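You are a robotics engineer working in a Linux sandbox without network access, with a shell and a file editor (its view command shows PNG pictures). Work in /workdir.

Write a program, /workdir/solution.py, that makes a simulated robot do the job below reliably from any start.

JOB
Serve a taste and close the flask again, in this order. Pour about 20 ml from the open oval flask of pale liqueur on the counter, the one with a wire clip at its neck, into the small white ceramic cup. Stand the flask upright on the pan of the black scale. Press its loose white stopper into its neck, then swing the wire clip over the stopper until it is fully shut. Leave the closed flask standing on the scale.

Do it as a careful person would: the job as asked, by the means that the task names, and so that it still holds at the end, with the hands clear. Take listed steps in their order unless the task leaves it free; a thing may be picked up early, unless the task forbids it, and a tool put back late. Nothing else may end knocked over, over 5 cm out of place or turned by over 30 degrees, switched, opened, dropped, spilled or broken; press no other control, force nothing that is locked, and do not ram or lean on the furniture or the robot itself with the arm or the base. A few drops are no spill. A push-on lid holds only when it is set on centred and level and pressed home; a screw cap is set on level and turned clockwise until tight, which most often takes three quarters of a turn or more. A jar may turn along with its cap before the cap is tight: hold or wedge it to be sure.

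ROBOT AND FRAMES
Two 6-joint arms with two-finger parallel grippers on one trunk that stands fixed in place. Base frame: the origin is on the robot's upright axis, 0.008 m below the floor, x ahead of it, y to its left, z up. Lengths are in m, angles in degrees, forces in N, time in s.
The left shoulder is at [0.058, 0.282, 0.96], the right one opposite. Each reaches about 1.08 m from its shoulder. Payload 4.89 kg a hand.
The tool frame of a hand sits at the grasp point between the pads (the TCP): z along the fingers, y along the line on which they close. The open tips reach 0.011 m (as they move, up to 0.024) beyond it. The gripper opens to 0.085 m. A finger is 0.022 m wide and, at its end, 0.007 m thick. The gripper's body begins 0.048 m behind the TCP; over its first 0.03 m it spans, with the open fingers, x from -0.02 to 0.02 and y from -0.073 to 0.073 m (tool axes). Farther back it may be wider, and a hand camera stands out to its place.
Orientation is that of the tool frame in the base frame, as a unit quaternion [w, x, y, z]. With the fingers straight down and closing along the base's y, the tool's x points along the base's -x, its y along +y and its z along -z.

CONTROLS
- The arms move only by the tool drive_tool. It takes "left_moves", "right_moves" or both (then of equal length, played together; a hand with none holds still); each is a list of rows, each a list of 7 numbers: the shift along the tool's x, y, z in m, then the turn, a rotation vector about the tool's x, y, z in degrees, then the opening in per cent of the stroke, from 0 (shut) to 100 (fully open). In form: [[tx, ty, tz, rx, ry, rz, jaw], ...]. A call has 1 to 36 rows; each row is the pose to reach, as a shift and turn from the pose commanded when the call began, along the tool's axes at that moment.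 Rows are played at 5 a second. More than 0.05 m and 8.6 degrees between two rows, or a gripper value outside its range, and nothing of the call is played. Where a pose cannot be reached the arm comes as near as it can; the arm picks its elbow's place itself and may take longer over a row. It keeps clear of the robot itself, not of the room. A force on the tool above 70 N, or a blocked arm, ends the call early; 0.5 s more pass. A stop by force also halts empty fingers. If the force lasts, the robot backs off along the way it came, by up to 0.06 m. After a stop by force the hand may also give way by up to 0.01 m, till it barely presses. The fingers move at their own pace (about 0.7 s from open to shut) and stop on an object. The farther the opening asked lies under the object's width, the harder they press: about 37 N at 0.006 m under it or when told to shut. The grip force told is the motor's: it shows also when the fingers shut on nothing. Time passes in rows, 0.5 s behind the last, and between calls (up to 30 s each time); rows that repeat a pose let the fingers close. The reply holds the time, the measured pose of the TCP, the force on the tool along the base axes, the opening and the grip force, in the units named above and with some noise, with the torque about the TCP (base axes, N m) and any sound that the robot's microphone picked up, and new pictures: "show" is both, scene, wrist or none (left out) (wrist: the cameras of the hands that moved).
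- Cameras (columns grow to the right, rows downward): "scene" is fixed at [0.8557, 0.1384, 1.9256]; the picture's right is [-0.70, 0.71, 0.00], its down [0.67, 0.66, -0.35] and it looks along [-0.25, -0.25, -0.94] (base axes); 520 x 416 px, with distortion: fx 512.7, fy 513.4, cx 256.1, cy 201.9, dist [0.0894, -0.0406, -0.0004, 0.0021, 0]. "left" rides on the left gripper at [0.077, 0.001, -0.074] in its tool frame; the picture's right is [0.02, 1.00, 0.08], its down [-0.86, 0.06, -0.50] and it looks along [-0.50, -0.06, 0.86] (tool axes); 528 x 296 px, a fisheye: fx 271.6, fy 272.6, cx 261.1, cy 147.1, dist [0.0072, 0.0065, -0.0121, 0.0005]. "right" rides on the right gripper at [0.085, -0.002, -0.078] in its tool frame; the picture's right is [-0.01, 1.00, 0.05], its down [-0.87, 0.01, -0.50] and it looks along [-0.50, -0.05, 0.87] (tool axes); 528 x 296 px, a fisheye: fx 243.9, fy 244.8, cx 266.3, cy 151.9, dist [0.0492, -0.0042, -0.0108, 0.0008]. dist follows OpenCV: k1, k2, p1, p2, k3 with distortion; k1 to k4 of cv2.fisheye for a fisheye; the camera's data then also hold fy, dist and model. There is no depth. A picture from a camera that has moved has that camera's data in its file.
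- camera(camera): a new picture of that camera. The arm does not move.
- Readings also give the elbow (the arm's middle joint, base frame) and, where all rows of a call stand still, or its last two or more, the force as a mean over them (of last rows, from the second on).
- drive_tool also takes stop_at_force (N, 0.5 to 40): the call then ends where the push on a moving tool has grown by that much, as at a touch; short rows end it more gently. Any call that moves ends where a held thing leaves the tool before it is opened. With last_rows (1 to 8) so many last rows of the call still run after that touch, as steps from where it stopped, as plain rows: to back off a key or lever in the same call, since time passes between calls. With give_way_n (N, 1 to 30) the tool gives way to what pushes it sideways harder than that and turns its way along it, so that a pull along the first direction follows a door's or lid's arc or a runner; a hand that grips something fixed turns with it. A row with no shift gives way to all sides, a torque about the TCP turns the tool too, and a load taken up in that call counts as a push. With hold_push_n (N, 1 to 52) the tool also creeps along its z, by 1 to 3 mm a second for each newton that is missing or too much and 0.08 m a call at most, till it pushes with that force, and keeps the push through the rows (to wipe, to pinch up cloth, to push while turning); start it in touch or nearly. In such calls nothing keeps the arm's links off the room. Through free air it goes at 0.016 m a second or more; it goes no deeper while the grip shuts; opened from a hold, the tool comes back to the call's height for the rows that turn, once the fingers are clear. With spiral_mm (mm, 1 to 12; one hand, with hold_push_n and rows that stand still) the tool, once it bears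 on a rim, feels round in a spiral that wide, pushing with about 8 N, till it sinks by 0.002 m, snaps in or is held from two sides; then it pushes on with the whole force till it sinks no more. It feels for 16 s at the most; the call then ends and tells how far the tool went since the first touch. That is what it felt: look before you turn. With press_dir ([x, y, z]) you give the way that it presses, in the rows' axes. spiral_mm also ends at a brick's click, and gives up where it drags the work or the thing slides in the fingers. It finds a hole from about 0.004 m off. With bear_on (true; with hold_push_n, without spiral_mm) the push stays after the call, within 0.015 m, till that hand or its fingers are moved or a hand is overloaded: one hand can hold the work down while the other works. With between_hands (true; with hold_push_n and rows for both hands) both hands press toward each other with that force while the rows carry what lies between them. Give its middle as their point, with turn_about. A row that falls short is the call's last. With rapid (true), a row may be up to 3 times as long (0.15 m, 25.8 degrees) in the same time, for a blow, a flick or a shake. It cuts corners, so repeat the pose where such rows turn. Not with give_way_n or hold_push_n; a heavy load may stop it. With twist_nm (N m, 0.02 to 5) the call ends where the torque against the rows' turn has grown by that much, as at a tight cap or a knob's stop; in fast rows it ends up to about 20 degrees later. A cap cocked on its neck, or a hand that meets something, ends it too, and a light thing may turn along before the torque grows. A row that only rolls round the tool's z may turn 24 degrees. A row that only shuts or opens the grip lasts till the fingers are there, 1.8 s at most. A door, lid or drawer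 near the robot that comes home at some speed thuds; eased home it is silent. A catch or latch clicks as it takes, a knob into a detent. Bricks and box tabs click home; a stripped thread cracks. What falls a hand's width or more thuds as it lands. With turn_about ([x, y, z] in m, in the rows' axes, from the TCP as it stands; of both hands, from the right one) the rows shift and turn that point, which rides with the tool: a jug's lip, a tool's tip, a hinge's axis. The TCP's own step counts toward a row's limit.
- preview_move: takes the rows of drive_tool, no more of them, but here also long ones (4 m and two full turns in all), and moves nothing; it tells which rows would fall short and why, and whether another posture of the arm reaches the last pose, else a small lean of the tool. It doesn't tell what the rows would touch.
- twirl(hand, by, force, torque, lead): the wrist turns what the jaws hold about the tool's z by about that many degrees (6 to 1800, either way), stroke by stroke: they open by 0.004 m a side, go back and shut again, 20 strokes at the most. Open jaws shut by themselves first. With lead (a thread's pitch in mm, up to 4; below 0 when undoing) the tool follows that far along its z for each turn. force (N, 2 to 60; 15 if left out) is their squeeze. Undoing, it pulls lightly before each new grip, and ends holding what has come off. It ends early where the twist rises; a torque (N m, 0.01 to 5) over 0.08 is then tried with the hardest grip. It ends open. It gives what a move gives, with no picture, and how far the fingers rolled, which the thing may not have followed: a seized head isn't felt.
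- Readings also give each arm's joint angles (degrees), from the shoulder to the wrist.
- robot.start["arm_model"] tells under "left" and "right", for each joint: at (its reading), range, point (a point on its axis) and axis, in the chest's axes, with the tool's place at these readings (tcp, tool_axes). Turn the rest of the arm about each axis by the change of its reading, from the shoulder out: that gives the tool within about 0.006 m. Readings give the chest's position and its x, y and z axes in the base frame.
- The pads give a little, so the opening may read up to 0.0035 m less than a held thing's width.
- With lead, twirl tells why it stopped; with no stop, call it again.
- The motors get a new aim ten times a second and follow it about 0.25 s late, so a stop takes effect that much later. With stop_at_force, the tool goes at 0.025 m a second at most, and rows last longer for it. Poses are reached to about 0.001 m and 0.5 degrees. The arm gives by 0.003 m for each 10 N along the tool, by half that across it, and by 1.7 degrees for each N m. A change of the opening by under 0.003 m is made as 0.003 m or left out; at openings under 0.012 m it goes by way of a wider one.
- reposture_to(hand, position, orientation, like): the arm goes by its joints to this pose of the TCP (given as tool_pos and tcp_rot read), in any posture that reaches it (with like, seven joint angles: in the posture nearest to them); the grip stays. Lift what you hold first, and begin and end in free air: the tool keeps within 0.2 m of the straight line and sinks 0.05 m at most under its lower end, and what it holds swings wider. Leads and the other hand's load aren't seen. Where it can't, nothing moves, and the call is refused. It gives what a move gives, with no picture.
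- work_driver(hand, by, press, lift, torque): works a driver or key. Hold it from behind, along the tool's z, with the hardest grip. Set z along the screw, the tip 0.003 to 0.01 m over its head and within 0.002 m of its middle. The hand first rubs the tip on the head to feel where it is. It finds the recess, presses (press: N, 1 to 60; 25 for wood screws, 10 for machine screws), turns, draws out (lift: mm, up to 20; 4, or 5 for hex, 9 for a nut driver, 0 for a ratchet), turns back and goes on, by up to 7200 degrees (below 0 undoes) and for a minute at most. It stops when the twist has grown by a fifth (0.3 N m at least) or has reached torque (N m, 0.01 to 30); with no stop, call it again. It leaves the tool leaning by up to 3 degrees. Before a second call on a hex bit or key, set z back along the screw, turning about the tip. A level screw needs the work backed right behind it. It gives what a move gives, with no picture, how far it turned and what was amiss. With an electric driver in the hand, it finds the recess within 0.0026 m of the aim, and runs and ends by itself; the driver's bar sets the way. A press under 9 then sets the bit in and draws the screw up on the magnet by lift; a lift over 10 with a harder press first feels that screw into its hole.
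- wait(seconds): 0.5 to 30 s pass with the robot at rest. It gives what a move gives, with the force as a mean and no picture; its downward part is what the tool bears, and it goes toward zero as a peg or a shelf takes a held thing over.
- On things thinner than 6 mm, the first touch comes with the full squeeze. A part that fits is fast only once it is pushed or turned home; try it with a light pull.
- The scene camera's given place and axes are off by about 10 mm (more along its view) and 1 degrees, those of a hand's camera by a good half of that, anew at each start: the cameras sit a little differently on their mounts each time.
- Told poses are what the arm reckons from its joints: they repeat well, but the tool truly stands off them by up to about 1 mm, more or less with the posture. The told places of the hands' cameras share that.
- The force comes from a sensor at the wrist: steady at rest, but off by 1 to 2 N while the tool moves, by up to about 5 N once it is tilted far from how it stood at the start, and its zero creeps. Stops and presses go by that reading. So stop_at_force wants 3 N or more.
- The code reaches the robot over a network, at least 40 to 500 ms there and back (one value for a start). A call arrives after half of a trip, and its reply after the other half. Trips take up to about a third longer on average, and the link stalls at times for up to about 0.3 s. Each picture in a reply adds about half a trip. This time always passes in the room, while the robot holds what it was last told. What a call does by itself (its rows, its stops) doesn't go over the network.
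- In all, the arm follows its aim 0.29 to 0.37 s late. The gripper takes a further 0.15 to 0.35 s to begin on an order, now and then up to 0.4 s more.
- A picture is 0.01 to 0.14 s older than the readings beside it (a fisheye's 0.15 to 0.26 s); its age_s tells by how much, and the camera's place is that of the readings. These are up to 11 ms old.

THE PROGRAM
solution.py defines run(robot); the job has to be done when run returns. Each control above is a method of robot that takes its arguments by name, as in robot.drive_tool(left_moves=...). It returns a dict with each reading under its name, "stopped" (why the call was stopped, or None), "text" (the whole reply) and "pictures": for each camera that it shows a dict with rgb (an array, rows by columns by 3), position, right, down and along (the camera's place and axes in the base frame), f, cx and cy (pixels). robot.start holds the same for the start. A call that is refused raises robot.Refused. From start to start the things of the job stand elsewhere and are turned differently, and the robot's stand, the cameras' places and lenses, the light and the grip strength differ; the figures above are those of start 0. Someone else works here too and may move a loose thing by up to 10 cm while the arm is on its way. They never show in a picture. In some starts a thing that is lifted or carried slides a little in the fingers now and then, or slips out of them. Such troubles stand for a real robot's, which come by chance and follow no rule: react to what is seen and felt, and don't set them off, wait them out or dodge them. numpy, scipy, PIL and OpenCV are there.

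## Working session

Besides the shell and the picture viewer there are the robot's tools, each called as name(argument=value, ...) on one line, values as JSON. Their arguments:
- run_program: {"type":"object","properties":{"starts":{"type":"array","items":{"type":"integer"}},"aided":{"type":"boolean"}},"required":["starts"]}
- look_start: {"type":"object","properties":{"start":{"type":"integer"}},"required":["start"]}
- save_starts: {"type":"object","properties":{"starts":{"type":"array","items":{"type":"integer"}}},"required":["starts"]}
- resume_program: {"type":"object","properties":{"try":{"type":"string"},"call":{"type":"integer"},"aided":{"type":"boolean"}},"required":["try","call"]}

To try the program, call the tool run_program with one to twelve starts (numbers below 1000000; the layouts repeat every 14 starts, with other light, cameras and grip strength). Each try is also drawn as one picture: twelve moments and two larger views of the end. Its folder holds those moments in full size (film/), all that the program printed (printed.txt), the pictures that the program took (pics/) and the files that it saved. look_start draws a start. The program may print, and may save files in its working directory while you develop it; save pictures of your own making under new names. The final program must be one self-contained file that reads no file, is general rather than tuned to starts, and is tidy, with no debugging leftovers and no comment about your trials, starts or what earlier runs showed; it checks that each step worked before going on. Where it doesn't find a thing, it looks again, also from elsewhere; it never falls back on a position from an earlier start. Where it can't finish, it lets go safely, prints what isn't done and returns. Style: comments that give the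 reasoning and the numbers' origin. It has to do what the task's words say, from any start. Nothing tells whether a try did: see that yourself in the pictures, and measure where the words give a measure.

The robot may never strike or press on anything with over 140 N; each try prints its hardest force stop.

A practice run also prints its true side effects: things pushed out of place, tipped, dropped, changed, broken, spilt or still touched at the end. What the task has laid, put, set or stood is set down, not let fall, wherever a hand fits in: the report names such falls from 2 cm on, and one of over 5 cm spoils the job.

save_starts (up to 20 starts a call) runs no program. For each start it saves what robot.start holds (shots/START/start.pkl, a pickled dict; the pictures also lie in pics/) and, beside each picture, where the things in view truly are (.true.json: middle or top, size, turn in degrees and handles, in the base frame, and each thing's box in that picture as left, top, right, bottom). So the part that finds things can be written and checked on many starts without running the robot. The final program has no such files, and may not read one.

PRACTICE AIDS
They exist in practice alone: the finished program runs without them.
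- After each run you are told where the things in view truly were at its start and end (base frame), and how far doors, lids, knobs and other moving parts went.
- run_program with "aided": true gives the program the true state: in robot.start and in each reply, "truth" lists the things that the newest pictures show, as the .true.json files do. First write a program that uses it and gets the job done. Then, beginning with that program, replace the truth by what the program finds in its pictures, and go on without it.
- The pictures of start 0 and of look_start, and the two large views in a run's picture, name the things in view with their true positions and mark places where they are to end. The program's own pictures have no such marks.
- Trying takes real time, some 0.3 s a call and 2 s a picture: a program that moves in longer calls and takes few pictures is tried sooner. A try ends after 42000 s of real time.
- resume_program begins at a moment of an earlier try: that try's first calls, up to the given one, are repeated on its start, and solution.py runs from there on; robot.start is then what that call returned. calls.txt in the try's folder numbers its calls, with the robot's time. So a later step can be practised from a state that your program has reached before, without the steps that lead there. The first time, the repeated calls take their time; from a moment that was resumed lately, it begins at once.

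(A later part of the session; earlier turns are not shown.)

```bash
cd /workdir && ls && ls runs | tail -30 && wc -l src/* dev/* && cat dev/build.sh && cat src/10_head.py src/20_arm.py
```

```text
__pycache__
dev
pics
runs
shots
solution.py
src
start0
005_start0
006_start5
007_start0
008_start0
009_start0
010_start0
011_start0
012_start0
013_start0
014_start0
016_start0
016_start1
016_start2
016_start3
016_start4
016_start5
016_start6
017_start10
017_start11
017_start12
017_start13
017_start7
017_start8
017_start9
018_start0
018_start5
019_start15
019_start16
019_start18
019_start21
    98 src/10_head.py
   186 src/20_arm.py
   168 src/30_view.py
   266 src/40_things.py
   170 src/50_room.py
   200 src/60_plan.py
   365 src/70_job.py
   113 dev/base.py
     4 dev/build.sh
    10 dev/calls.py
    16 dev/e1.py
    32 dev/e2.py
    41 dev/e3.py
    28 dev/e4.py
    24 dev/e5.py
    15 dev/e6.py
    23 dev/e7.py
    43 dev/load.py
    11 dev/mont.py
    68 dev/rec.py
    10 dev/t1.py
    12 dev/t2.py
     8 dev/t3.py
    18 dev/t4.py
    36 dev/t5.py
    16 dev/t6.py
    10 dev/t7.py
     8 dev/t_cal.py
    11 dev/t_pale.py
    24 dev/t_plan.py
    10 dev/t_pour.py
    14 dev/t_survey.py
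     9 dev/x_full.py
    13 dev/x_survey.py
    10 dev/x_weigh.py
  2090 total
#!/bin/sh
cd /workdir
if [ -z "$1" ]; then cat src/*.py > solution.py; else cat src/*.py dev/rec.py "$@" > solution.py; fi
python -m py_compile solution.py && wc -l solution.py
"""Serve a 20 ml taste from the clip-top flask, stand the flask on the scale and close it.

1. Both hands photograph the counter. The pictures calibrate the camera mounts, give the
   counter's height and show where flask, cup, stopper, scale and other things stand.
2. One hand rolls the flask over the cup while the other hand's camera reads the level in it.
3. The flask is stood on the pan and let go.
4. The left hand steadies the flask, which tips at a touch. The right hand presses the stopper
   in till it snaps, swings the clip up and presses it home till it clicks.

Lengths are in m, angles in degrees, forces in N. A pose is a 4 x 4 matrix in the base frame.
"""
import itertools
import math
from collections import namedtuple
from types import SimpleNamespace

import cv2
import numpy as np
from scipy import ndimage
from scipy.optimize import least_squares
from scipy.spatial.distance import cdist
from scipy.spatial.transform import Rotation

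X, Y, UP = np.eye(3)


class Trouble(Exception):
    """A step cannot be done; the text says why."""


# ------------------------------------------------------------------------------------ geometry

def unit(v):
    return v / np.maximum(np.linalg.norm(v, axis=-1, keepdims=True), 1e-12)


def heading(yaw):
    return np.array([math.cos(math.radians(yaw)), math.sin(math.radians(yaw)), 0.0])


def yaw_of(v):
    return math.degrees(math.atan2(v[1], v[0]))


def make_pose(place=(0, 0, 0), rotation=(0, 0, 0)):
    """Pose from a place and a rotation vector in degrees."""
    pose = np.eye(4)
    pose[:3, :3] = cv2.Rodrigues(np.radians(np.asarray(rotation, float)))[0]
    pose[:3, 3] = place
    return pose


def apply(pose, points):
    return np.asarray(points) @ pose[:3, :3].T + pose[:3, 3]


def shifted(pose, by):
    return make_pose(by) @ pose


def step_between(a, b):
    """Shift and rotation vector that lead from pose a to pose b, along a's axes."""
    step = np.linalg.inv(a) @ b
    return step[:3, 3], Rotation.from_matrix(step[:3, :3]).as_rotvec(degrees=True)


def apart(a, b):
    """Distance and angle between two poses."""
    return tuple(float(np.linalg.norm(v)) for v in step_between(a, b))


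def tool_pose(place, yaw, pitch):
    """Fingers towards `yaw` and `pitch` below level, closing level, the camera on top."""
    along = heading(yaw) * math.cos(math.radians(pitch)) - UP * math.sin(math.radians(pitch))
    closing = heading(yaw - 90)
    pose = make_pose(place)
    pose[:3, :3] = np.column_stack([np.cross(closing, along), closing, along])
    return pose


def backed(pose, distance):
    """The tool pose drawn back along its fingers."""
    return pose @ make_pose((0, 0, -distance))


def eased(rows):
    """Shares of a way, soft at both ends, none farther than 1/rows from the one before."""
    count = max(1, math.ceil(rows * math.pi / 2))
    return (1 - np.cos(np.pi * np.arange(1, count + 1) / count)) / 2


def straight(a, b, pace):
    """One pose per row along the line from a to b, at most `pace` (m, degrees) apart."""
    shift, turn = step_between(a, b)
    rows = max(np.linalg.norm(shift) / pace[0], np.linalg.norm(turn) / pace[1])
    return [a @ make_pose(shift * share, turn * share) for share in eased(rows)]


# ---------------------------------------------------------------------------------------- arms

# Links, read off robot.start["arm_model"]: upper arm, forearm, the wrist's offset from the
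# arm's plane, the link between the last two joints, and from the last joint to the TCP.
UPPER, FORE, OFFSET, WRIST, HAND = 0.425, 0.392, 0.134, 0.100, 0.242
SHOULDER = np.array([0.06, 0.42, 0.96])          # the left one; the right one is its mirror image
JOINT_LOW = np.array([-170, -95, 2, -66, -170, -175])
JOINT_HIGH = np.array([170, 112, 164, 273, 170, 175])
STROKE = 0.085
TIP = 0.023                                      # finger tips beyond the TCP when nearly shut

# Most that one row moves and turns (the limits are 0.05 m and 8.6 degrees).
BRISK, CALM, SLOW = (0.044, 7.5), (0.022, 4.5), (0.008, 2.5)


def hand_spheres(gap):
    """Spheres (x, y, z, radius) that cover a hand, in its tool frame. The camera's is the last."""
    tip = TIP - 0.012 * (gap / STROKE) ** 2      # the tips draw back as the fingers open
    half = gap / 2
    finger = [(0.005, half + 0.005, tip - 0.007, 0.008), (-0.005, half + 0.005, tip - 0.007, 0.008),
              (0, half + 0.008, tip - 0.02, 0.013), (0, half + 0.01, tip - 0.036, 0.015),
              (0, half + 0.016, tip - 0.054, 0.02), (0, 0.044 + gap / 10, -0.066, 0.022)]
    body = [(0, 0, -0.082, 0.034), (0, 0, -0.115, 0.042), (0, 0, -0.155, 0.042),
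            (0, 0, -0.2, 0.044), (0, 0, -0.24, 0.046), (0, 0, -0.27, 0.046),
            (0.05, 0, -0.11, 0.02), (0.087, 0, -0.092, 0.03)]
    return np.array(finger + [(x, -y, z, r) for x, y, z, r in finger] + body)


def placed(pose, spheres):
    return np.column_stack([apply(pose, spheres[:, :3]), spheres[:, 3]])


def gap_between(a, b):
    """Least distance between two sets of spheres."""
    return float((cdist(a[:, :3], b[:, :3]) - a[:, None, 3] - b[None, :, 3]).min(initial=1.0))


class Arm:
    """One arm: its newest readings, its geometry and its plain moves.

    The wrist has two postures. 'Flipped' (fifth joint below 0) keeps the wrist above a level
    hand, as a grip from the side needs; the other one reaches farther with the fingers down.
    """

    def __init__(self, robot, side, readings):
        self.robot, self.side, self.readings = robot, side, readings
        self.sign = 1 if side == "right" else -1
        self.shoulder = SHOULDER * (1, -self.sign, 1)
        self.opening = STROKE                    # the opening asked for
        self.load = np.zeros((0, 4))             # spheres round what it holds, in the tool frame
        self.heard = ""                          # sounds during its moves, till this is cleared
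        # Beside the trunk and short of the counter, at the height where the hands start.
        self.home = tool_pose((0.48, -0.32 * self.sign, 1.2), 25 * self.sign, 25)

    def read(self, name):
        return np.array(self.readings[f"{self.side}_{name}"])

    @property
    def pose(self):
        pose = make_pose(self.read("tool_pos"))
        pose[:3, :3] = Rotation.from_quat(np.roll(self.read("tcp_rot"), -1)).as_matrix()
        return pose

    @property
    def joints(self):
        return np.delete(self.read("joint angles"), 2)      # the third reading is a dummy

    @property
    def flipped(self):
        return bool(self.joints[4] < 0)

    @property
    def gap(self):
        return float(self.read("finger_gap"))

    def solve(self, pose, flipped):
        """Joint angles for a tool pose with the elbow up, or None where it is out of reach."""
        along = pose[:3, 2]
        wrist = pose[:3, 3] - HAND * along - self.shoulder
        radius = math.hypot(wrist[0], wrist[1])
        if radius < 1.2 * OFFSET:
            return None
        pan = yaw_of(wrist) - math.degrees(math.asin(self.sign * OFFSET / radius))
        ahead, left = heading(pan), heading(pan + 90)
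        link = unit(ahead * along[2] - UP * (along @ ahead)) * (1 if flipped else -1)
        far, high = (wrist - WRIST * link) @ ahead, (wrist - WRIST * link)[2]
        cosine = (far ** 2 + high ** 2 - UPPER ** 2 - FORE ** 2) / (2 * UPPER * FORE)
        if abs(cosine) > 1:
            return None
        elbow = math.acos(cosine)
        lift = math.atan2(far, high) - math.atan2(FORE * math.sin(elbow), UPPER + FORE * cosine)
        bend = lift + elbow + math.pi / 2 - math.atan2(link @ ahead, link[2])
        swing = math.acos(np.clip(self.sign * along @ left, -1, 1)) * (-1 if flipped else 1)
        roll = self.sign * math.atan2(link @ pose[:3, 1], -link @ pose[:3, 0])
        joints = np.degrees([math.radians(self.sign * pan), lift, elbow, bend, swing, roll])
        joints[3] = (joints[3] + 76) % 360 - 76              # its range is -66 to 273
        return joints

    def chain(self, joints):
        """Tool pose at these joint angles, and spheres that cover the arm's links."""
        lift, elbow, bend, swing, roll = np.radians(joints[1:])
        ahead, left = heading(self.sign * joints[0]), heading(self.sign * joints[0] + 90)
        upper, fore, link = (ahead * math.sin(a) + UP * math.cos(a) for a in
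                             (lift, lift + elbow, lift + elbow + math.pi / 2 - bend))
        aside = self.sign * OFFSET * left
        knee = self.shoulder + UPPER * upper
        end = knee + FORE * fore
        along = self.sign * left * math.cos(swing) - np.cross(link, left) * math.sin(swing)
        across = -link * math.cos(roll) - self.sign * np.cross(along, link) * math.sin(roll)
        pose = make_pose(end + aside + WRIST * link + HAND * along)
        pose[:3, :3] = np.column_stack([across, np.cross(along, across), along])
        spheres = [(*(knee + aside - 0.1 * k * upper), 0.07) for k in range(3)]
        spheres += [(*(end - 0.065 * k * fore), 0.05) for k in range(7)]
        spheres += [(*(end + share * aside), 0.047) for share in (-0.2, 0.5)]
        spheres += [(*(end + aside + length * link), 0.047) for length in (-0.025, 0.02, 0.06)]
        return pose, np.array(spheres)

    def spheres(self, joints=None, gap=None, load=None):
        """Spheres round links, hand and load; what is left out is taken as it is now."""
        pose, links = self.chain(self.joints if joints is None else joints)
        carried = [hand_spheres(self.gap if gap is None else gap),
                   self.load if load is None else load]
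        return np.vstack([links, placed(pose, np.vstack(carried))])

    @staticmethod
    def leeway(joints):
        """Degrees left to the nearest joint limit, to a straight elbow or a straight wrist."""
        if joints is None:
            return -90.0
        return float(min((joints - JOINT_LOW).min(), (JOINT_HIGH - joints).min(),
                         (joints[2] - 12) / 2, abs(joints[4]) - 8))

    def swing(self, a, b, pace):
        """Like straight(), but with all joints turning evenly, which gets round their limits."""
        first, last = self.solve(a, self.flipped), self.solve(b, self.flipped)
        if first is None or last is None:
            return straight(a, b, pace)
        poses = [self.chain(joints)[0] for joints in np.linspace(first, last, 11)]
        rows = 11 * max(max(np.divide(apart(*pair), pace)) for pair in zip(poses, poses[1:]))
        return [self.chain(first + (last - first) * share)[0] for share in eased(rows)]

    def note(self, reply):
        self.readings.update(reply)
        self.heard += f" {reply.get('heard') or ''}"
        return reply

    def row(self, shift=(0, 0, 0), turn=(0, 0, 0)):
        return [float(v) for v in (*shift, *turn, 100 * self.opening / STROKE)]

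    def drive(self, rows, **options):
        return self.note(self.robot.drive_tool(**{f"{self.side}_moves": rows}, **options))

    def follow(self, poses, **options):
        """Play poses as rows. Returns why the move was stopped, or None."""
        for first in range(0, len(poses), 36):
            here = self.pose
            rows = [self.row(*step_between(here, pose)) for pose in poses[first:first + 36]]
            stopped = self.drive(rows, **options)["stopped"]
            if stopped:
                return stopped
        return None

    def move(self, pose, pace=CALM, **options):
        # The last pose is repeated: the arm lags by 0.37 s and a picture is up to 0.26 s old.
        return self.follow(straight(self.pose, pose, pace) + [pose], **options)

    def nudge(self, by, pace=SLOW, **options):
        return self.move(shifted(self.pose, by), pace, **options)

    def grip(self, opening):
        self.opening = opening
        self.drive([self.row()] * 3)
        return self.gap

    def force(self):
        """The force on the tool at rest, as a mean."""
        self.note(self.robot.wait(seconds=0.6))
        return self.read("mean force")

    def reposture(self, pose, flipped):
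        quaternion = np.roll(Rotation.from_matrix(pose[:3, :3]).as_quat(), 1)
        self.note(self.robot.reposture_to(
            hand=self.side, position=pose[:3, 3].tolist(), orientation=quaternion.tolist(),
            like=np.insert(self.solve(pose, flipped), 2, 0).tolist()))
```

```bash
cd /workdir && cat src/30_view.py src/40_things.py
```

```text
# ------------------------------------------------------------------------------------ pictures

# The part of the counter that either arm can reach, and a kitchen counter's usual height.
AREA_X, AREA_Y, USUAL_HEIGHT = (0.42, 1.14), (-0.7, 0.7), 0.85


def level_grid(height, step, xs=AREA_X, ys=AREA_Y):
    """Points of a level plane, rows along x and columns along y."""
    x, y = np.meshgrid(np.arange(*xs, step), np.arange(*ys, step), indexing="ij")
    return np.stack([x, y, np.full_like(x, height)], axis=-1).astype(np.float32)


def sample(image, pixels):
    """The image's values at any array of pixels, 0 outside."""
    flat = np.asarray(pixels, np.float32).reshape(-1, 2)
    rows = np.resize(flat, (len(flat) // 1024 + 1, 1024, 2))     # remap wants a 2-D table
    values = cv2.remap(image, rows, None, cv2.INTER_LINEAR).reshape(-1, *image.shape[2:])
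    return values[:len(flat)].reshape(np.shape(pixels)[:-1] + image.shape[2:])


class Camera:
    """What is learnt of a camera: the error of its told pose, and how it shows the wood."""

    def __init__(self, doubt):
        self.doubt = np.repeat(doubt, 3)         # how far its told place and axes may be off
        self.error, self.wood_blue, self.wood_shade = np.eye(4), 0.0, 0.0


class View:
    """A picture with its lens and its camera's pose (axes: right, down, along)."""

    def __init__(self, camera, picture, robot_spheres):
        self.camera = camera
        self.told = make_pose(picture["position"])
        self.told[:3, :3] = np.column_stack([picture[k] for k in ("right", "down", "along")])
        self.focal = np.array([picture["f"], picture.get("fy", picture["f"])])
        self.middle = np.array([picture["cx"], picture["cy"]])
        self.lens = np.append(picture.get("dist", []), np.zeros(5))[:5]
        self.fisheye = picture.get("model") == "fisheye"
        self.rgb = np.asarray(picture["rgb"], np.float32)
        # As logarithms, so that exposure and colour cast only add a constant. The 8 calms noise.
        self.shade = np.log(self.rgb.mean(axis=2) + 8)
        self.blue = np.log((self.rgb[..., 2] + 8) / (self.rgb[..., 0] + 8))
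        rays = self.own_rays(np.indices(self.shade.shape)[::-1].transpose(1, 2, 0))
        self.clear = np.ones(self.shade.shape, np.float32)       # 0 where the robot is in the way
        for *centre, radius in placed(np.linalg.inv(self.pose), robot_spheres):
            distance = np.linalg.norm(centre)
            if distance > radius + 0.02:
                self.clear[rays @ centre > math.sqrt(distance ** 2 - (radius + 0.002) ** 2)] = 0

    @property
    def pose(self):
        return self.told @ self.camera.error

    @property
    def place(self):
        return self.pose[:3, 3]

    @property
    def pale(self):
        """0 on wood, about 0.5 on the liqueur, 1 on white and black, more on blue."""
        return (self.blue - self.camera.wood_blue) / 0.5

    @property
    def light(self):
        """0 on wood, above 0 on white, below -0.7 on black."""
        return self.shade - self.camera.wood_shade

    def radius_at(self, angle):
        """How far from the middle, in focal lengths, a ray at this angle to the axis shows."""
        if self.fisheye:
            return angle * np.polyval([*self.lens[3::-1], 1], np.minimum(angle, 1.4) ** 2)
        tangent = np.tan(np.minimum(angle, 1.4))
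        return tangent * np.polyval([*self.lens[[4, 1, 0]], 1], np.minimum(tangent, 0.9) ** 2)

    def skew(self, flat):
        """OpenCV's tangential distortion, which a fisheye lacks."""
        p = np.zeros(2) if self.fisheye else self.lens[[3, 2]]
        return 2 * flat * (flat @ p)[..., None] + p * (flat ** 2).sum(axis=-1, keepdims=True)

    def pixels(self, points):
        own = apply(np.linalg.inv(self.pose), points)
        off = np.hypot(own[..., 0], own[..., 1]) + 1e-9
        flat = own[..., :2] * (self.radius_at(np.arctan2(off, own[..., 2])) / off)[..., None]
        return (flat if self.fisheye else flat + self.skew(flat)) * self.focal + self.middle

    def own_rays(self, pixels):
        """Unit rays through pixels, along the camera's own axes."""
        flat = (pixels - self.middle) / self.focal
        flat = flat - self.skew(flat)
        table = np.linspace(0, 1.4, 400)
        angle = np.interp(np.linalg.norm(flat, axis=-1), self.radius_at(table), table)[..., None]
        return np.concatenate([unit(flat) * np.sin(angle), np.cos(angle)], axis=-1)

    def at(self, image, points):
        return sample(image, self.pixels(points))


def counter_marks(view, height):
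    """Grain, seams and print on the counter, found in the picture as redrawn from straight
    above, where they look alike from all cameras."""
    step = 0.0015
    pixels = view.pixels(level_grid(height, step))
    grain = sample(view.shade - cv2.GaussianBlur(view.shade, (0, 0), 8), pixels)
    clear = cv2.erode((sample(view.clear, pixels) > 0.99).astype(np.uint8), np.ones((11, 11)))
    marks, looks = cv2.SIFT_create(2500, enable_precise_upscale=True).detectAndCompute(
        (128 + 127 * np.tanh(6 * grain)).astype(np.uint8), clear)
    places = np.array([(AREA_X[0] + step * mark.pt[1], AREA_Y[0] + step * mark.pt[0], height)
                       for mark in marks]).reshape(-1, 3)
    # Cloth, scale and other blue or black things stand some mm above the counter.
    bare = view.at(cv2.dilate(view.pale, np.ones((7, 7))), places) < 1.15
    return SimpleNamespace(places=places, looks=looks, bare=bare,
                           rays=view.own_rays(view.pixels(places)))


def shared_marks(views, height, within):
    """For each mark seen in two views: their numbers, its two rays, and whether it lies bare."""
    marks = [counter_marks(view, height) for view in views]
    shared = []
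    for (i, one), (j, two) in itertools.combinations(enumerate(marks), 2):
        if min(len(one.places), len(two.places)) < 2:
            continue
        near = (cdist(one.places, two.places) < 0.08).astype(np.uint8)
        for found in cv2.BFMatcher().knnMatch(one.looks, two.looks, k=2, mask=near):
            if len(found) == 2 and found[0].distance < 0.75 * found[1].distance:
                a, b = found[0].queryIdx, found[0].trainIdx
                if math.dist(one.places[a], two.places[b]) < within:
                    shared.append(((i, j), (one.rays[a], two.rays[b]), one.bare[a] & two.bare[b]))
    if len(shared) < 100:
        raise Trouble("the counter is not seen well enough to measure from")
    return [np.array(column) for column in zip(*shared)]


def calibrate(views, cameras):
    """Learn the cameras' errors and colours from these views; return the counter's height.

    A told camera pose is up to 15 mm off, too much for a stopper. The arm's poses are good to
    1 mm, so the right corrections are those with which the rays to each mark meet, and those
    to bare marks meet in one level plane."""
    spots = level_grid(USUAL_HEIGHT, 0.02, (0.55, 1.0), (-0.5, 0.5))     # mostly bare wood
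    for camera in cameras:
        colours = [view.at(np.dstack([view.blue, view.shade]), spots)[view.at(view.clear, spots) == 1]
                   for view in views if view.camera is camera]
        camera.wood_blue, camera.wood_shade = np.median(np.vstack(colours), axis=0)

    def misses(unknowns, numbers, rays, bare, noise):
        for camera, error in zip(cameras, unknowns[1:].reshape(-1, 6)):
            camera.error = make_pose(*(error * camera.doubt).reshape(2, 3))
        poses = np.array([view.pose for view in views])[numbers]
        eyes, ways = poses[..., :3, 3], np.einsum("nkij,nkj->nki", poses[..., :3, :3], rays)
        ranges = (USUAL_HEIGHT + unknowns[0] / 100 - eyes[..., 2]) / ways[..., 2]
        hits = eyes + ranges[..., None] * ways
        miss = (hits[:, 0] - hits[:, 1]) / np.linalg.norm(ranges, axis=1, keepdims=True) / noise
        # Across the plane of both rays a miss counts at any height, the other way only if bare.
        across = unit(np.cross(eyes[:, 0] - eyes[:, 1], ways.sum(axis=1)))
        other = np.cross(across, unit(ways.sum(axis=1)))
        both = np.append((miss * across).sum(axis=1), (miss * other).sum(axis=1)[bare])
        return np.append(both / np.sqrt(1 + both ** 2), unknowns[1:])    # wrong pairs count 1

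    unknowns = np.zeros(1 + 6 * len(cameras))    # the height in cm, then errors as shares of doubt
    for within, noises in ((0.06, (0.03, 0.01, 0.003)), (0.012, (0.003, 0.0015))):   # in radians
        shared = shared_marks(views, USUAL_HEIGHT + unknowns[0] / 100, within)
        for noise in noises:
            unknowns = least_squares(misses, unknowns, args=(*shared, noise), max_nfev=12).x
    misses(unknowns, *shared, 1.0)
    return USUAL_HEIGHT + unknowns[0] / 100


# -------------------------------------------------------------------------------------- things

def ring(z, half_x, half_y=None):
    """A closed level ellipse round the upright axis."""
    t = np.linspace(0, 2 * np.pi, 33)
    return np.column_stack([half_x * np.cos(t), (half_y or half_x) * np.sin(t), 0 * t + z])


def slab(z, half_x, half_y, corner):
    """A level rectangle with round corners."""
    points = ring(z, corner)
    return points + np.where(points >= 0, 1, -1) * (half_x - corner, half_y - corner, 0)


class Shape:
    """A convex body, whose outline is an edge in any picture, thin lines that show besides, and
    spheres that cover it all. The origin is the middle of its foot."""

    def __init__(self, name, body, lines, spheres):
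        self.name, self.body, self.spheres = name, np.vstack(body), np.array(spheres)
        self.points = np.vstack([self.body, *lines])
        ends = len(self.body) + np.cumsum([0] + [len(line) for line in lines])
        self.lines = [np.arange(a, b) for a, b in zip(ends, ends[1:])]

    def strokes(self, points, view):
        """Spots 2 or 3 px apart on outline and lines, each between two of the placed points.

        Gives their two numbers, the share of the way between them, and whether it's a line."""
        rays = points[:len(self.body)] - view.place
        axes = np.linalg.svd(rays.mean(axis=0)[None])[2]
        flat = (rays @ axes[1:].T / (rays @ axes[0])[:, None]).astype(np.float32)
        hull = cv2.convexHull(flat, returnPoints=False)[:, 0]
        spots = []
        for number, line in enumerate([np.append(hull, hull[0]), *self.lines]):
            steps = np.linalg.norm(np.diff(view.pixels(points[line]), axis=0), axis=1)
            way = np.append(0, np.cumsum(steps))
            at = np.interp(np.arange(0, way[-1], 2 if number else 3), way, np.arange(len(line)))
            first = np.minimum(at.astype(int), len(line) - 2)
            spots.append((line[first], line[first + 1], at - first, np.full(len(at), number > 0)))
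        return [np.concatenate(column) for column in zip(*spots)]


# Sizes as measured in close-ups; each thing's own size is fitted as a factor on them.
# The flask's x is its wide axis and the clip's hinge; the open clip stands out along -y.
FLASK_HEIGHT, LIP_RADIUS, FLASK_THICKNESS = 0.182, 0.0112, 0.0335
HINGE_HEIGHT, CLIP_REACH, CLIP_WIDTH, CLIP_OPEN = 0.156, 0.0405, 0.0334, 85
FLASK_BODY = [(0.008, 0.02, 0.012), (0.025, 0.0285, 0.0155), (0.045, 0.033, 0.016),   # z, half
              (0.065, 0.034, 0.016), (0.085, 0.0325, 0.0155), (0.105, 0.028, 0.0155),  # width, half
              (0.13, 0.014, 0.013)]                                                   # thickness
CUP_HEIGHT, CUP_RADIUS, CUP_WALL = 0.058, 0.025, 0.003
CUP_INSIDE = [(0.0043, 0.016), (0.012, 0.018), (0.03, 0.0205), (0.059, 0.0222)]       # z, radius
STOPPER_HEIGHT, STOPPER_RADIUS, PLUG_LENGTH = 0.017, 0.012, 0.006
SCALE_HEIGHT, SCALE_HALVES, PAN_SHIFT = 0.018, (0.109, 0.083), 0.0165


def clip_wire(angle):
    """The clip's four corners at this angle from upright (shut)."""
    bar = make_pose(rotation=angle * X)[:3, 2] * CLIP_REACH
    side = X * (CLIP_WIDTH / 2 - 0.0013)         # the wire is 2.6 mm thick
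    return UP * HINGE_HEIGHT + np.array([side, side + bar, bar - side, -side])


def flask_shape(clip_angle):
    wire = clip_wire(clip_angle)
    spheres = [(side * (wide - thick), 0, z, thick + 0.002)
               for z, wide, thick in FLASK_BODY for side in (-1, 0, 1)]
    spheres += [(0, 0, z, LIP_RADIUS + 0.002) for z in (0.145, 0.16, 0.173)]
    spheres += [(*point, 0.008) for point in (*wire, *(wire[1:] + wire[:-1]) / 2)]
    return Shape("flask", [ring(*row) for row in FLASK_BODY],
                 [ring(FLASK_HEIGHT - 0.001, LIP_RADIUS - 0.0015), wire], spheres)


FLASK = flask_shape(CLIP_OPEN)
CUP = Shape("cup", [ring(z, radius + CUP_WALL) for z, radius in CUP_INSIDE],
            [ring(CUP_HEIGHT, CUP_RADIUS - CUP_WALL / 2)],
            [(0, 0, 0.025, CUP_RADIUS)] + [(*point, 0.006) for point in ring(0.053, 0.02)[::2]])
STOPPER = Shape("stopper", [ring(z, STOPPER_RADIUS) for z in (0.01, STOPPER_HEIGHT + 0.0005)], [],
                [(0, 0, 0.009, STOPPER_RADIUS + 0.002)])
SCALE = Shape("scale", [slab(z, *SCALE_HALVES, 0.019) for z in (0.012, 0.016)], [],
              [(x, y, 0, SCALE_HEIGHT + 0.004) for x in np.linspace(-0.095, 0.095, 10)
               for y in np.linspace(-0.07, 0.07, 8)])


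class Thing:
    """A shape at a pose. `support` (0 to 1) tells how clearly the pictures show it there."""

    def __init__(self, shape, pose, size=1.0, support=0.0):
        self.shape, self.pose, self.size, self.support = shape, pose, size, support

    def spot(self, points):
        """Points of its shape in the base frame."""
        return apply(self.pose, np.asarray(points) * self.size)

    def spheres(self):
        return placed(self.pose, self.shape.spheres * self.size)

    def at(self, pose):
        return Thing(self.shape, pose, self.size)

    def changed(self, change):
        """Shifted and turned along its own axes (three numbers each), and grown by a share."""
        middle = make_pose(UP * self.shape.points[:, 2].mean())
        pose = self.pose @ middle @ make_pose(change[:3], change[3:6]) @ np.linalg.inv(middle)
        return Thing(self.shape, pose, self.size * (1 + change[6]))


ACROSS = np.arange(-30, 30.1, 0.5)               # pixels across an expected edge or line


def evidence(thing, view, changes):
    """How much each place across the thing's edges and lines looks like one (0 to 1), and by
    how many pixels each of the changes moves these."""
    points = thing.spot(thing.shape.points)
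    a, b, share, thin = thing.shape.strokes(points, view)

    def pixels(moved, ahead=0.0):
        return view.pixels(moved[a] + (moved[b] - moved[a]) * (share[:, None] + ahead))

    middles = pixels(points)
    normals = unit(pixels(points, 0.01) - middles) @ [[0, 1], [-1, 0]]
    moves = [((pixels(thing.changed(change / 20).spot(thing.shape.points)) - middles)
              * normals).sum(axis=1) * 20 for change in changes]
    across = middles[:, None] + ACROSS[:, None] * normals[:, None]
    values = sample(np.dstack([view.shade, 1.5 * view.blue]), across)
    values = ndimage.gaussian_filter1d(values, 1.0, axis=1)
    step = np.roll(values, 2, axis=1) - np.roll(values, -2, axis=1)
    before, after = (values - np.roll(values, by, axis=1) for by in (5, -5))
    contrast = np.where(thin[:, None], np.maximum((before * after).sum(axis=2), 0),
                        (step ** 2).sum(axis=2))
    clear = ndimage.minimum_filter1d(sample(view.clear, across), 11, axis=1, mode="constant") > 0.99
    seen = clear[:, len(ACROSS) // 2]
    # Wood grain has a contrast of about 0.04, the liqueur against wood one of 0.2.
    return (clear * contrast / (contrast + 0.18 ** 2))[seen], np.transpose(moves)[seen]


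def fit(thing, views, spans, rounds=(1, 0.4, 0.2)):
    """The thing, changed by up to about `spans` so that it lies best on the pictures' edges."""
    chance = np.random.default_rng(0)
    for shrink in rounds:
        changes = np.diag(spans)[np.nonzero(spans)] * shrink
        table, moves = (np.vstack(part) for part in
                        zip(*(evidence(thing, view, changes) for view in views)))
        if len(table) < 8:
            return thing.at(thing.pose)
        table = table - ndimage.uniform_filter1d(table, 33, axis=1)     # a busy ground counts 0
        # Try many changes at once, and go on trying round the best ones.
        tries = chance.uniform(-1, 1, (1200, len(changes)))
        for _ in range(7):
            columns = 2 * (tries @ moves.T - ACROSS[0])
            rows = np.broadcast_to(np.arange(len(table)), columns.shape)
            scores = sample(table.astype(np.float32), np.stack([columns, rows], axis=-1)).mean(axis=1)
            best = tries[np.argsort(0.01 * (tries ** 2).mean(axis=1) - scores)[:20]]
            mix = chance.normal(0, 0.25, (200, len(best)))
            tries = np.vstack([best, best[:5].repeat(40, axis=0) + mix @ (best - best.mean(axis=0))])
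        thing = thing.changed(best[:5].mean(axis=0) @ changes)
        thing.support = float(scores.max())
    return thing


def agreed(views, image_of, points, share):
    """What the views show at these places, as the value that this share of them stays under.

    It is 0 where fewer than three views see a place."""
    values = np.sort([np.where(view.at(view.clear, points) > 0.99, view.at(image_of(view), points),
                               np.nan) for view in views], axis=0)
    count = np.isfinite(values).sum(axis=0)
    chosen = np.take_along_axis(values, (share * count).astype(int)[None], axis=0)[0]
    return np.where(count >= 3, chosen, 0).astype(np.float32)


# What gives a thing away in the level plane at some height, where all views agree on it: a disc
# that stands out from a ring round it. The flask is pale at its shoulder, the cup dark within a
# white rim, the stopper white and the scale black. Then the turns to try and the least support.
Sign = namedtuple("Sign", "height disc ring image_of share yaws least")
SIGNS = {
    "flask": Sign(0.115, 0.014, (0.028, 0.04), lambda v: v.pale.clip(0, 0.7), 0.15,
                  range(0, 360, 30), 0.13),
    "cup": Sign(CUP_HEIGHT, 0.018, (0.021, 0.026), lambda v: -v.light.clip(-0.5, 0.3), 0.5,
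                [0], 0.22),
    "stopper": Sign(STOPPER_HEIGHT, 0.01, (0.016, 0.025),
                    lambda v: v.pale.clip(0, 1) + v.light.clip(-1, 0.4), 0.4, [0], 0.3),
    "scale": Sign(SCALE_HEIGHT, 0.08, (0.13, 0.16), lambda v: -v.light.clip(-1, -0.4), 0.5,
                  range(0, 180, 12), 0.25)}


def search(shape, views, counter):
    """The thing of this shape, wherever it stands at that height, or None."""
    sign, step = SIGNS[shape.name], 0.0025
    grid = level_grid(counter + sign.height, step)
    reach = math.ceil(sign.ring[1] / step)
    radius = np.hypot(*np.mgrid[-reach:reach + 1, -reach:reach + 1]) * step
    disc, band = radius < sign.disc, (radius > sign.ring[0]) & (radius < sign.ring[1])
    score = cv2.filter2D(agreed(views, sign.image_of, grid, sign.share), -1,
                         disc / disc.sum() - band / band.sum())
    peaks = np.flatnonzero((score == ndimage.maximum_filter(score, reach)) & (score > score.max() / 2))
    slack, swing = 0.006 + sign.disc / 5, 0.6 * max(np.diff(sign.yaws), default=0)
    found = [fit(Thing(shape, make_pose((*grid.reshape(-1, 3)[peak, :2], counter), UP * yaw)), views,
                 (slack, slack, 0, 0, 0, swing, 0), rounds=(1,))
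             for peak in sorted(peaks, key=lambda k: -score.flat[k])[:5] for yaw in sign.yaws]
    found = [fit(thing, views, (slack, slack, 0, 0, 0, swing, 0.04))
             for thing in sorted(found, key=lambda thing: -thing.support)[:3]]
    found = [thing for thing in found if thing.support > sign.least and abs(thing.size - 1) < 0.12]
    return max(found, key=lambda thing: thing.support, default=None)


def other_things(views, counter, known):
    """Spheres where something else stands taller than 4 cm.

    A flat cloth or the floor hides the wood from as many views under the counter's level as
    over it; only what stands up does so over it alone."""
    def hides_wood(height):
        return agreed(views, lambda v: v.pale, level_grid(counter + height, 0.02), 0.1) > 0.5

    solid, places = True, []
    for height in (0.04, 0.07, 0.1, 0.13, 0.16, 0.19):
        solid = solid & hides_wood(height)
        places.append(level_grid(counter + height, 0.02)[
            solid & ~ndimage.binary_dilation(hides_wood(-height), iterations=2)])
    places = np.vstack(places)
    apart_from_known = cdist(places[:, :2], np.vstack([t.spheres() for t in known])[:, :2]) > 0.03
    return np.insert(places[apart_from_known.all(axis=1)], 3, 0.015, axis=1)


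def pan_of(scale, views):
    """The pose of the pan's middle. The pan lies towards the end that has no display."""
    ends = [np.mean(agreed(views, lambda v: v.light, scale.spot(
        ring(SCALE_HEIGHT, 0.008, 0.02) + X * end * 0.085), 0.5)) for end in (-1, 1)]
    return scale.pose @ make_pose(scale.size * np.array(
        [PAN_SHIFT if ends[0] > ends[1] else -PAN_SHIFT, 0, SCALE_HEIGHT]))


def wall_in_sight(cup, levels, eye, spheres):
    """Rings of points on the cup's inner wall, and which of them the rim and the spheres leave
    in sight from the eye."""
    points = cup.spot([ring(z, np.interp(z, *zip(*CUP_INSIDE))) for z in levels])
    rim, ways = cup.spot(UP * CUP_HEIGHT), unit(eye - points)
    crossing = points + ways * ((rim - points)[..., 2:] / ways[..., 2:])
    in_sight = np.linalg.norm(crossing - rim, axis=-1) < (CUP_RADIUS - 2 * CUP_WALL) * cup.size
    off = np.linalg.norm(np.cross(spheres[:, :3] - eye, ways[..., None, :]), axis=-1)
    return points, in_sight & (off > spheres[:, 3]).all(axis=-1)


def millilitres(cup, view, spheres):
    """How much the cup holds, from where the pool meets the far wall, or None if that's hidden.

    The pool shows from about 4 ml on. It has under half of the wall's blue, the bare floor
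    about three quarters. A millimetre of level is 1.2 ml."""
    step, band = 0.00025, 8                      # the wall is compared 2 mm over and under a level
    levels = np.arange(CUP_INSIDE[0][0], CUP_HEIGHT - 0.006, step)
    points, in_sight = wall_in_sight(cup, levels, view.place, spheres)
    in_sight &= view.at(view.clear, points) > 0.99
    colour = view.at(view.rgb[..., 0] + view.rgb[..., 2], points)
    hidden = ~(in_sight[2 * band:] & in_sight[:-2 * band])
    enough = (~hidden).sum(axis=1) >= 4
    if enough.mean() < 0.4:
        return None
    over, under = np.ma.array(colour[2 * band:], mask=hidden), colour[:-2 * band]
    # Medians round the wall, since the stream and its splashes hide parts of it.
    fall = np.ma.median(over - under, axis=1).filled(0) * enough
    edge = np.argmax(ndimage.gaussian_filter1d(fall, 3))
    if fall[edge] < 0.25 * np.ma.median(over[edge]):
        return 0.0
    radii = np.interp(levels[:edge + band], *zip(*CUP_INSIDE))
    return float((np.pi * radii ** 2).sum() * step * cup.size ** 3 * 1e6)
```

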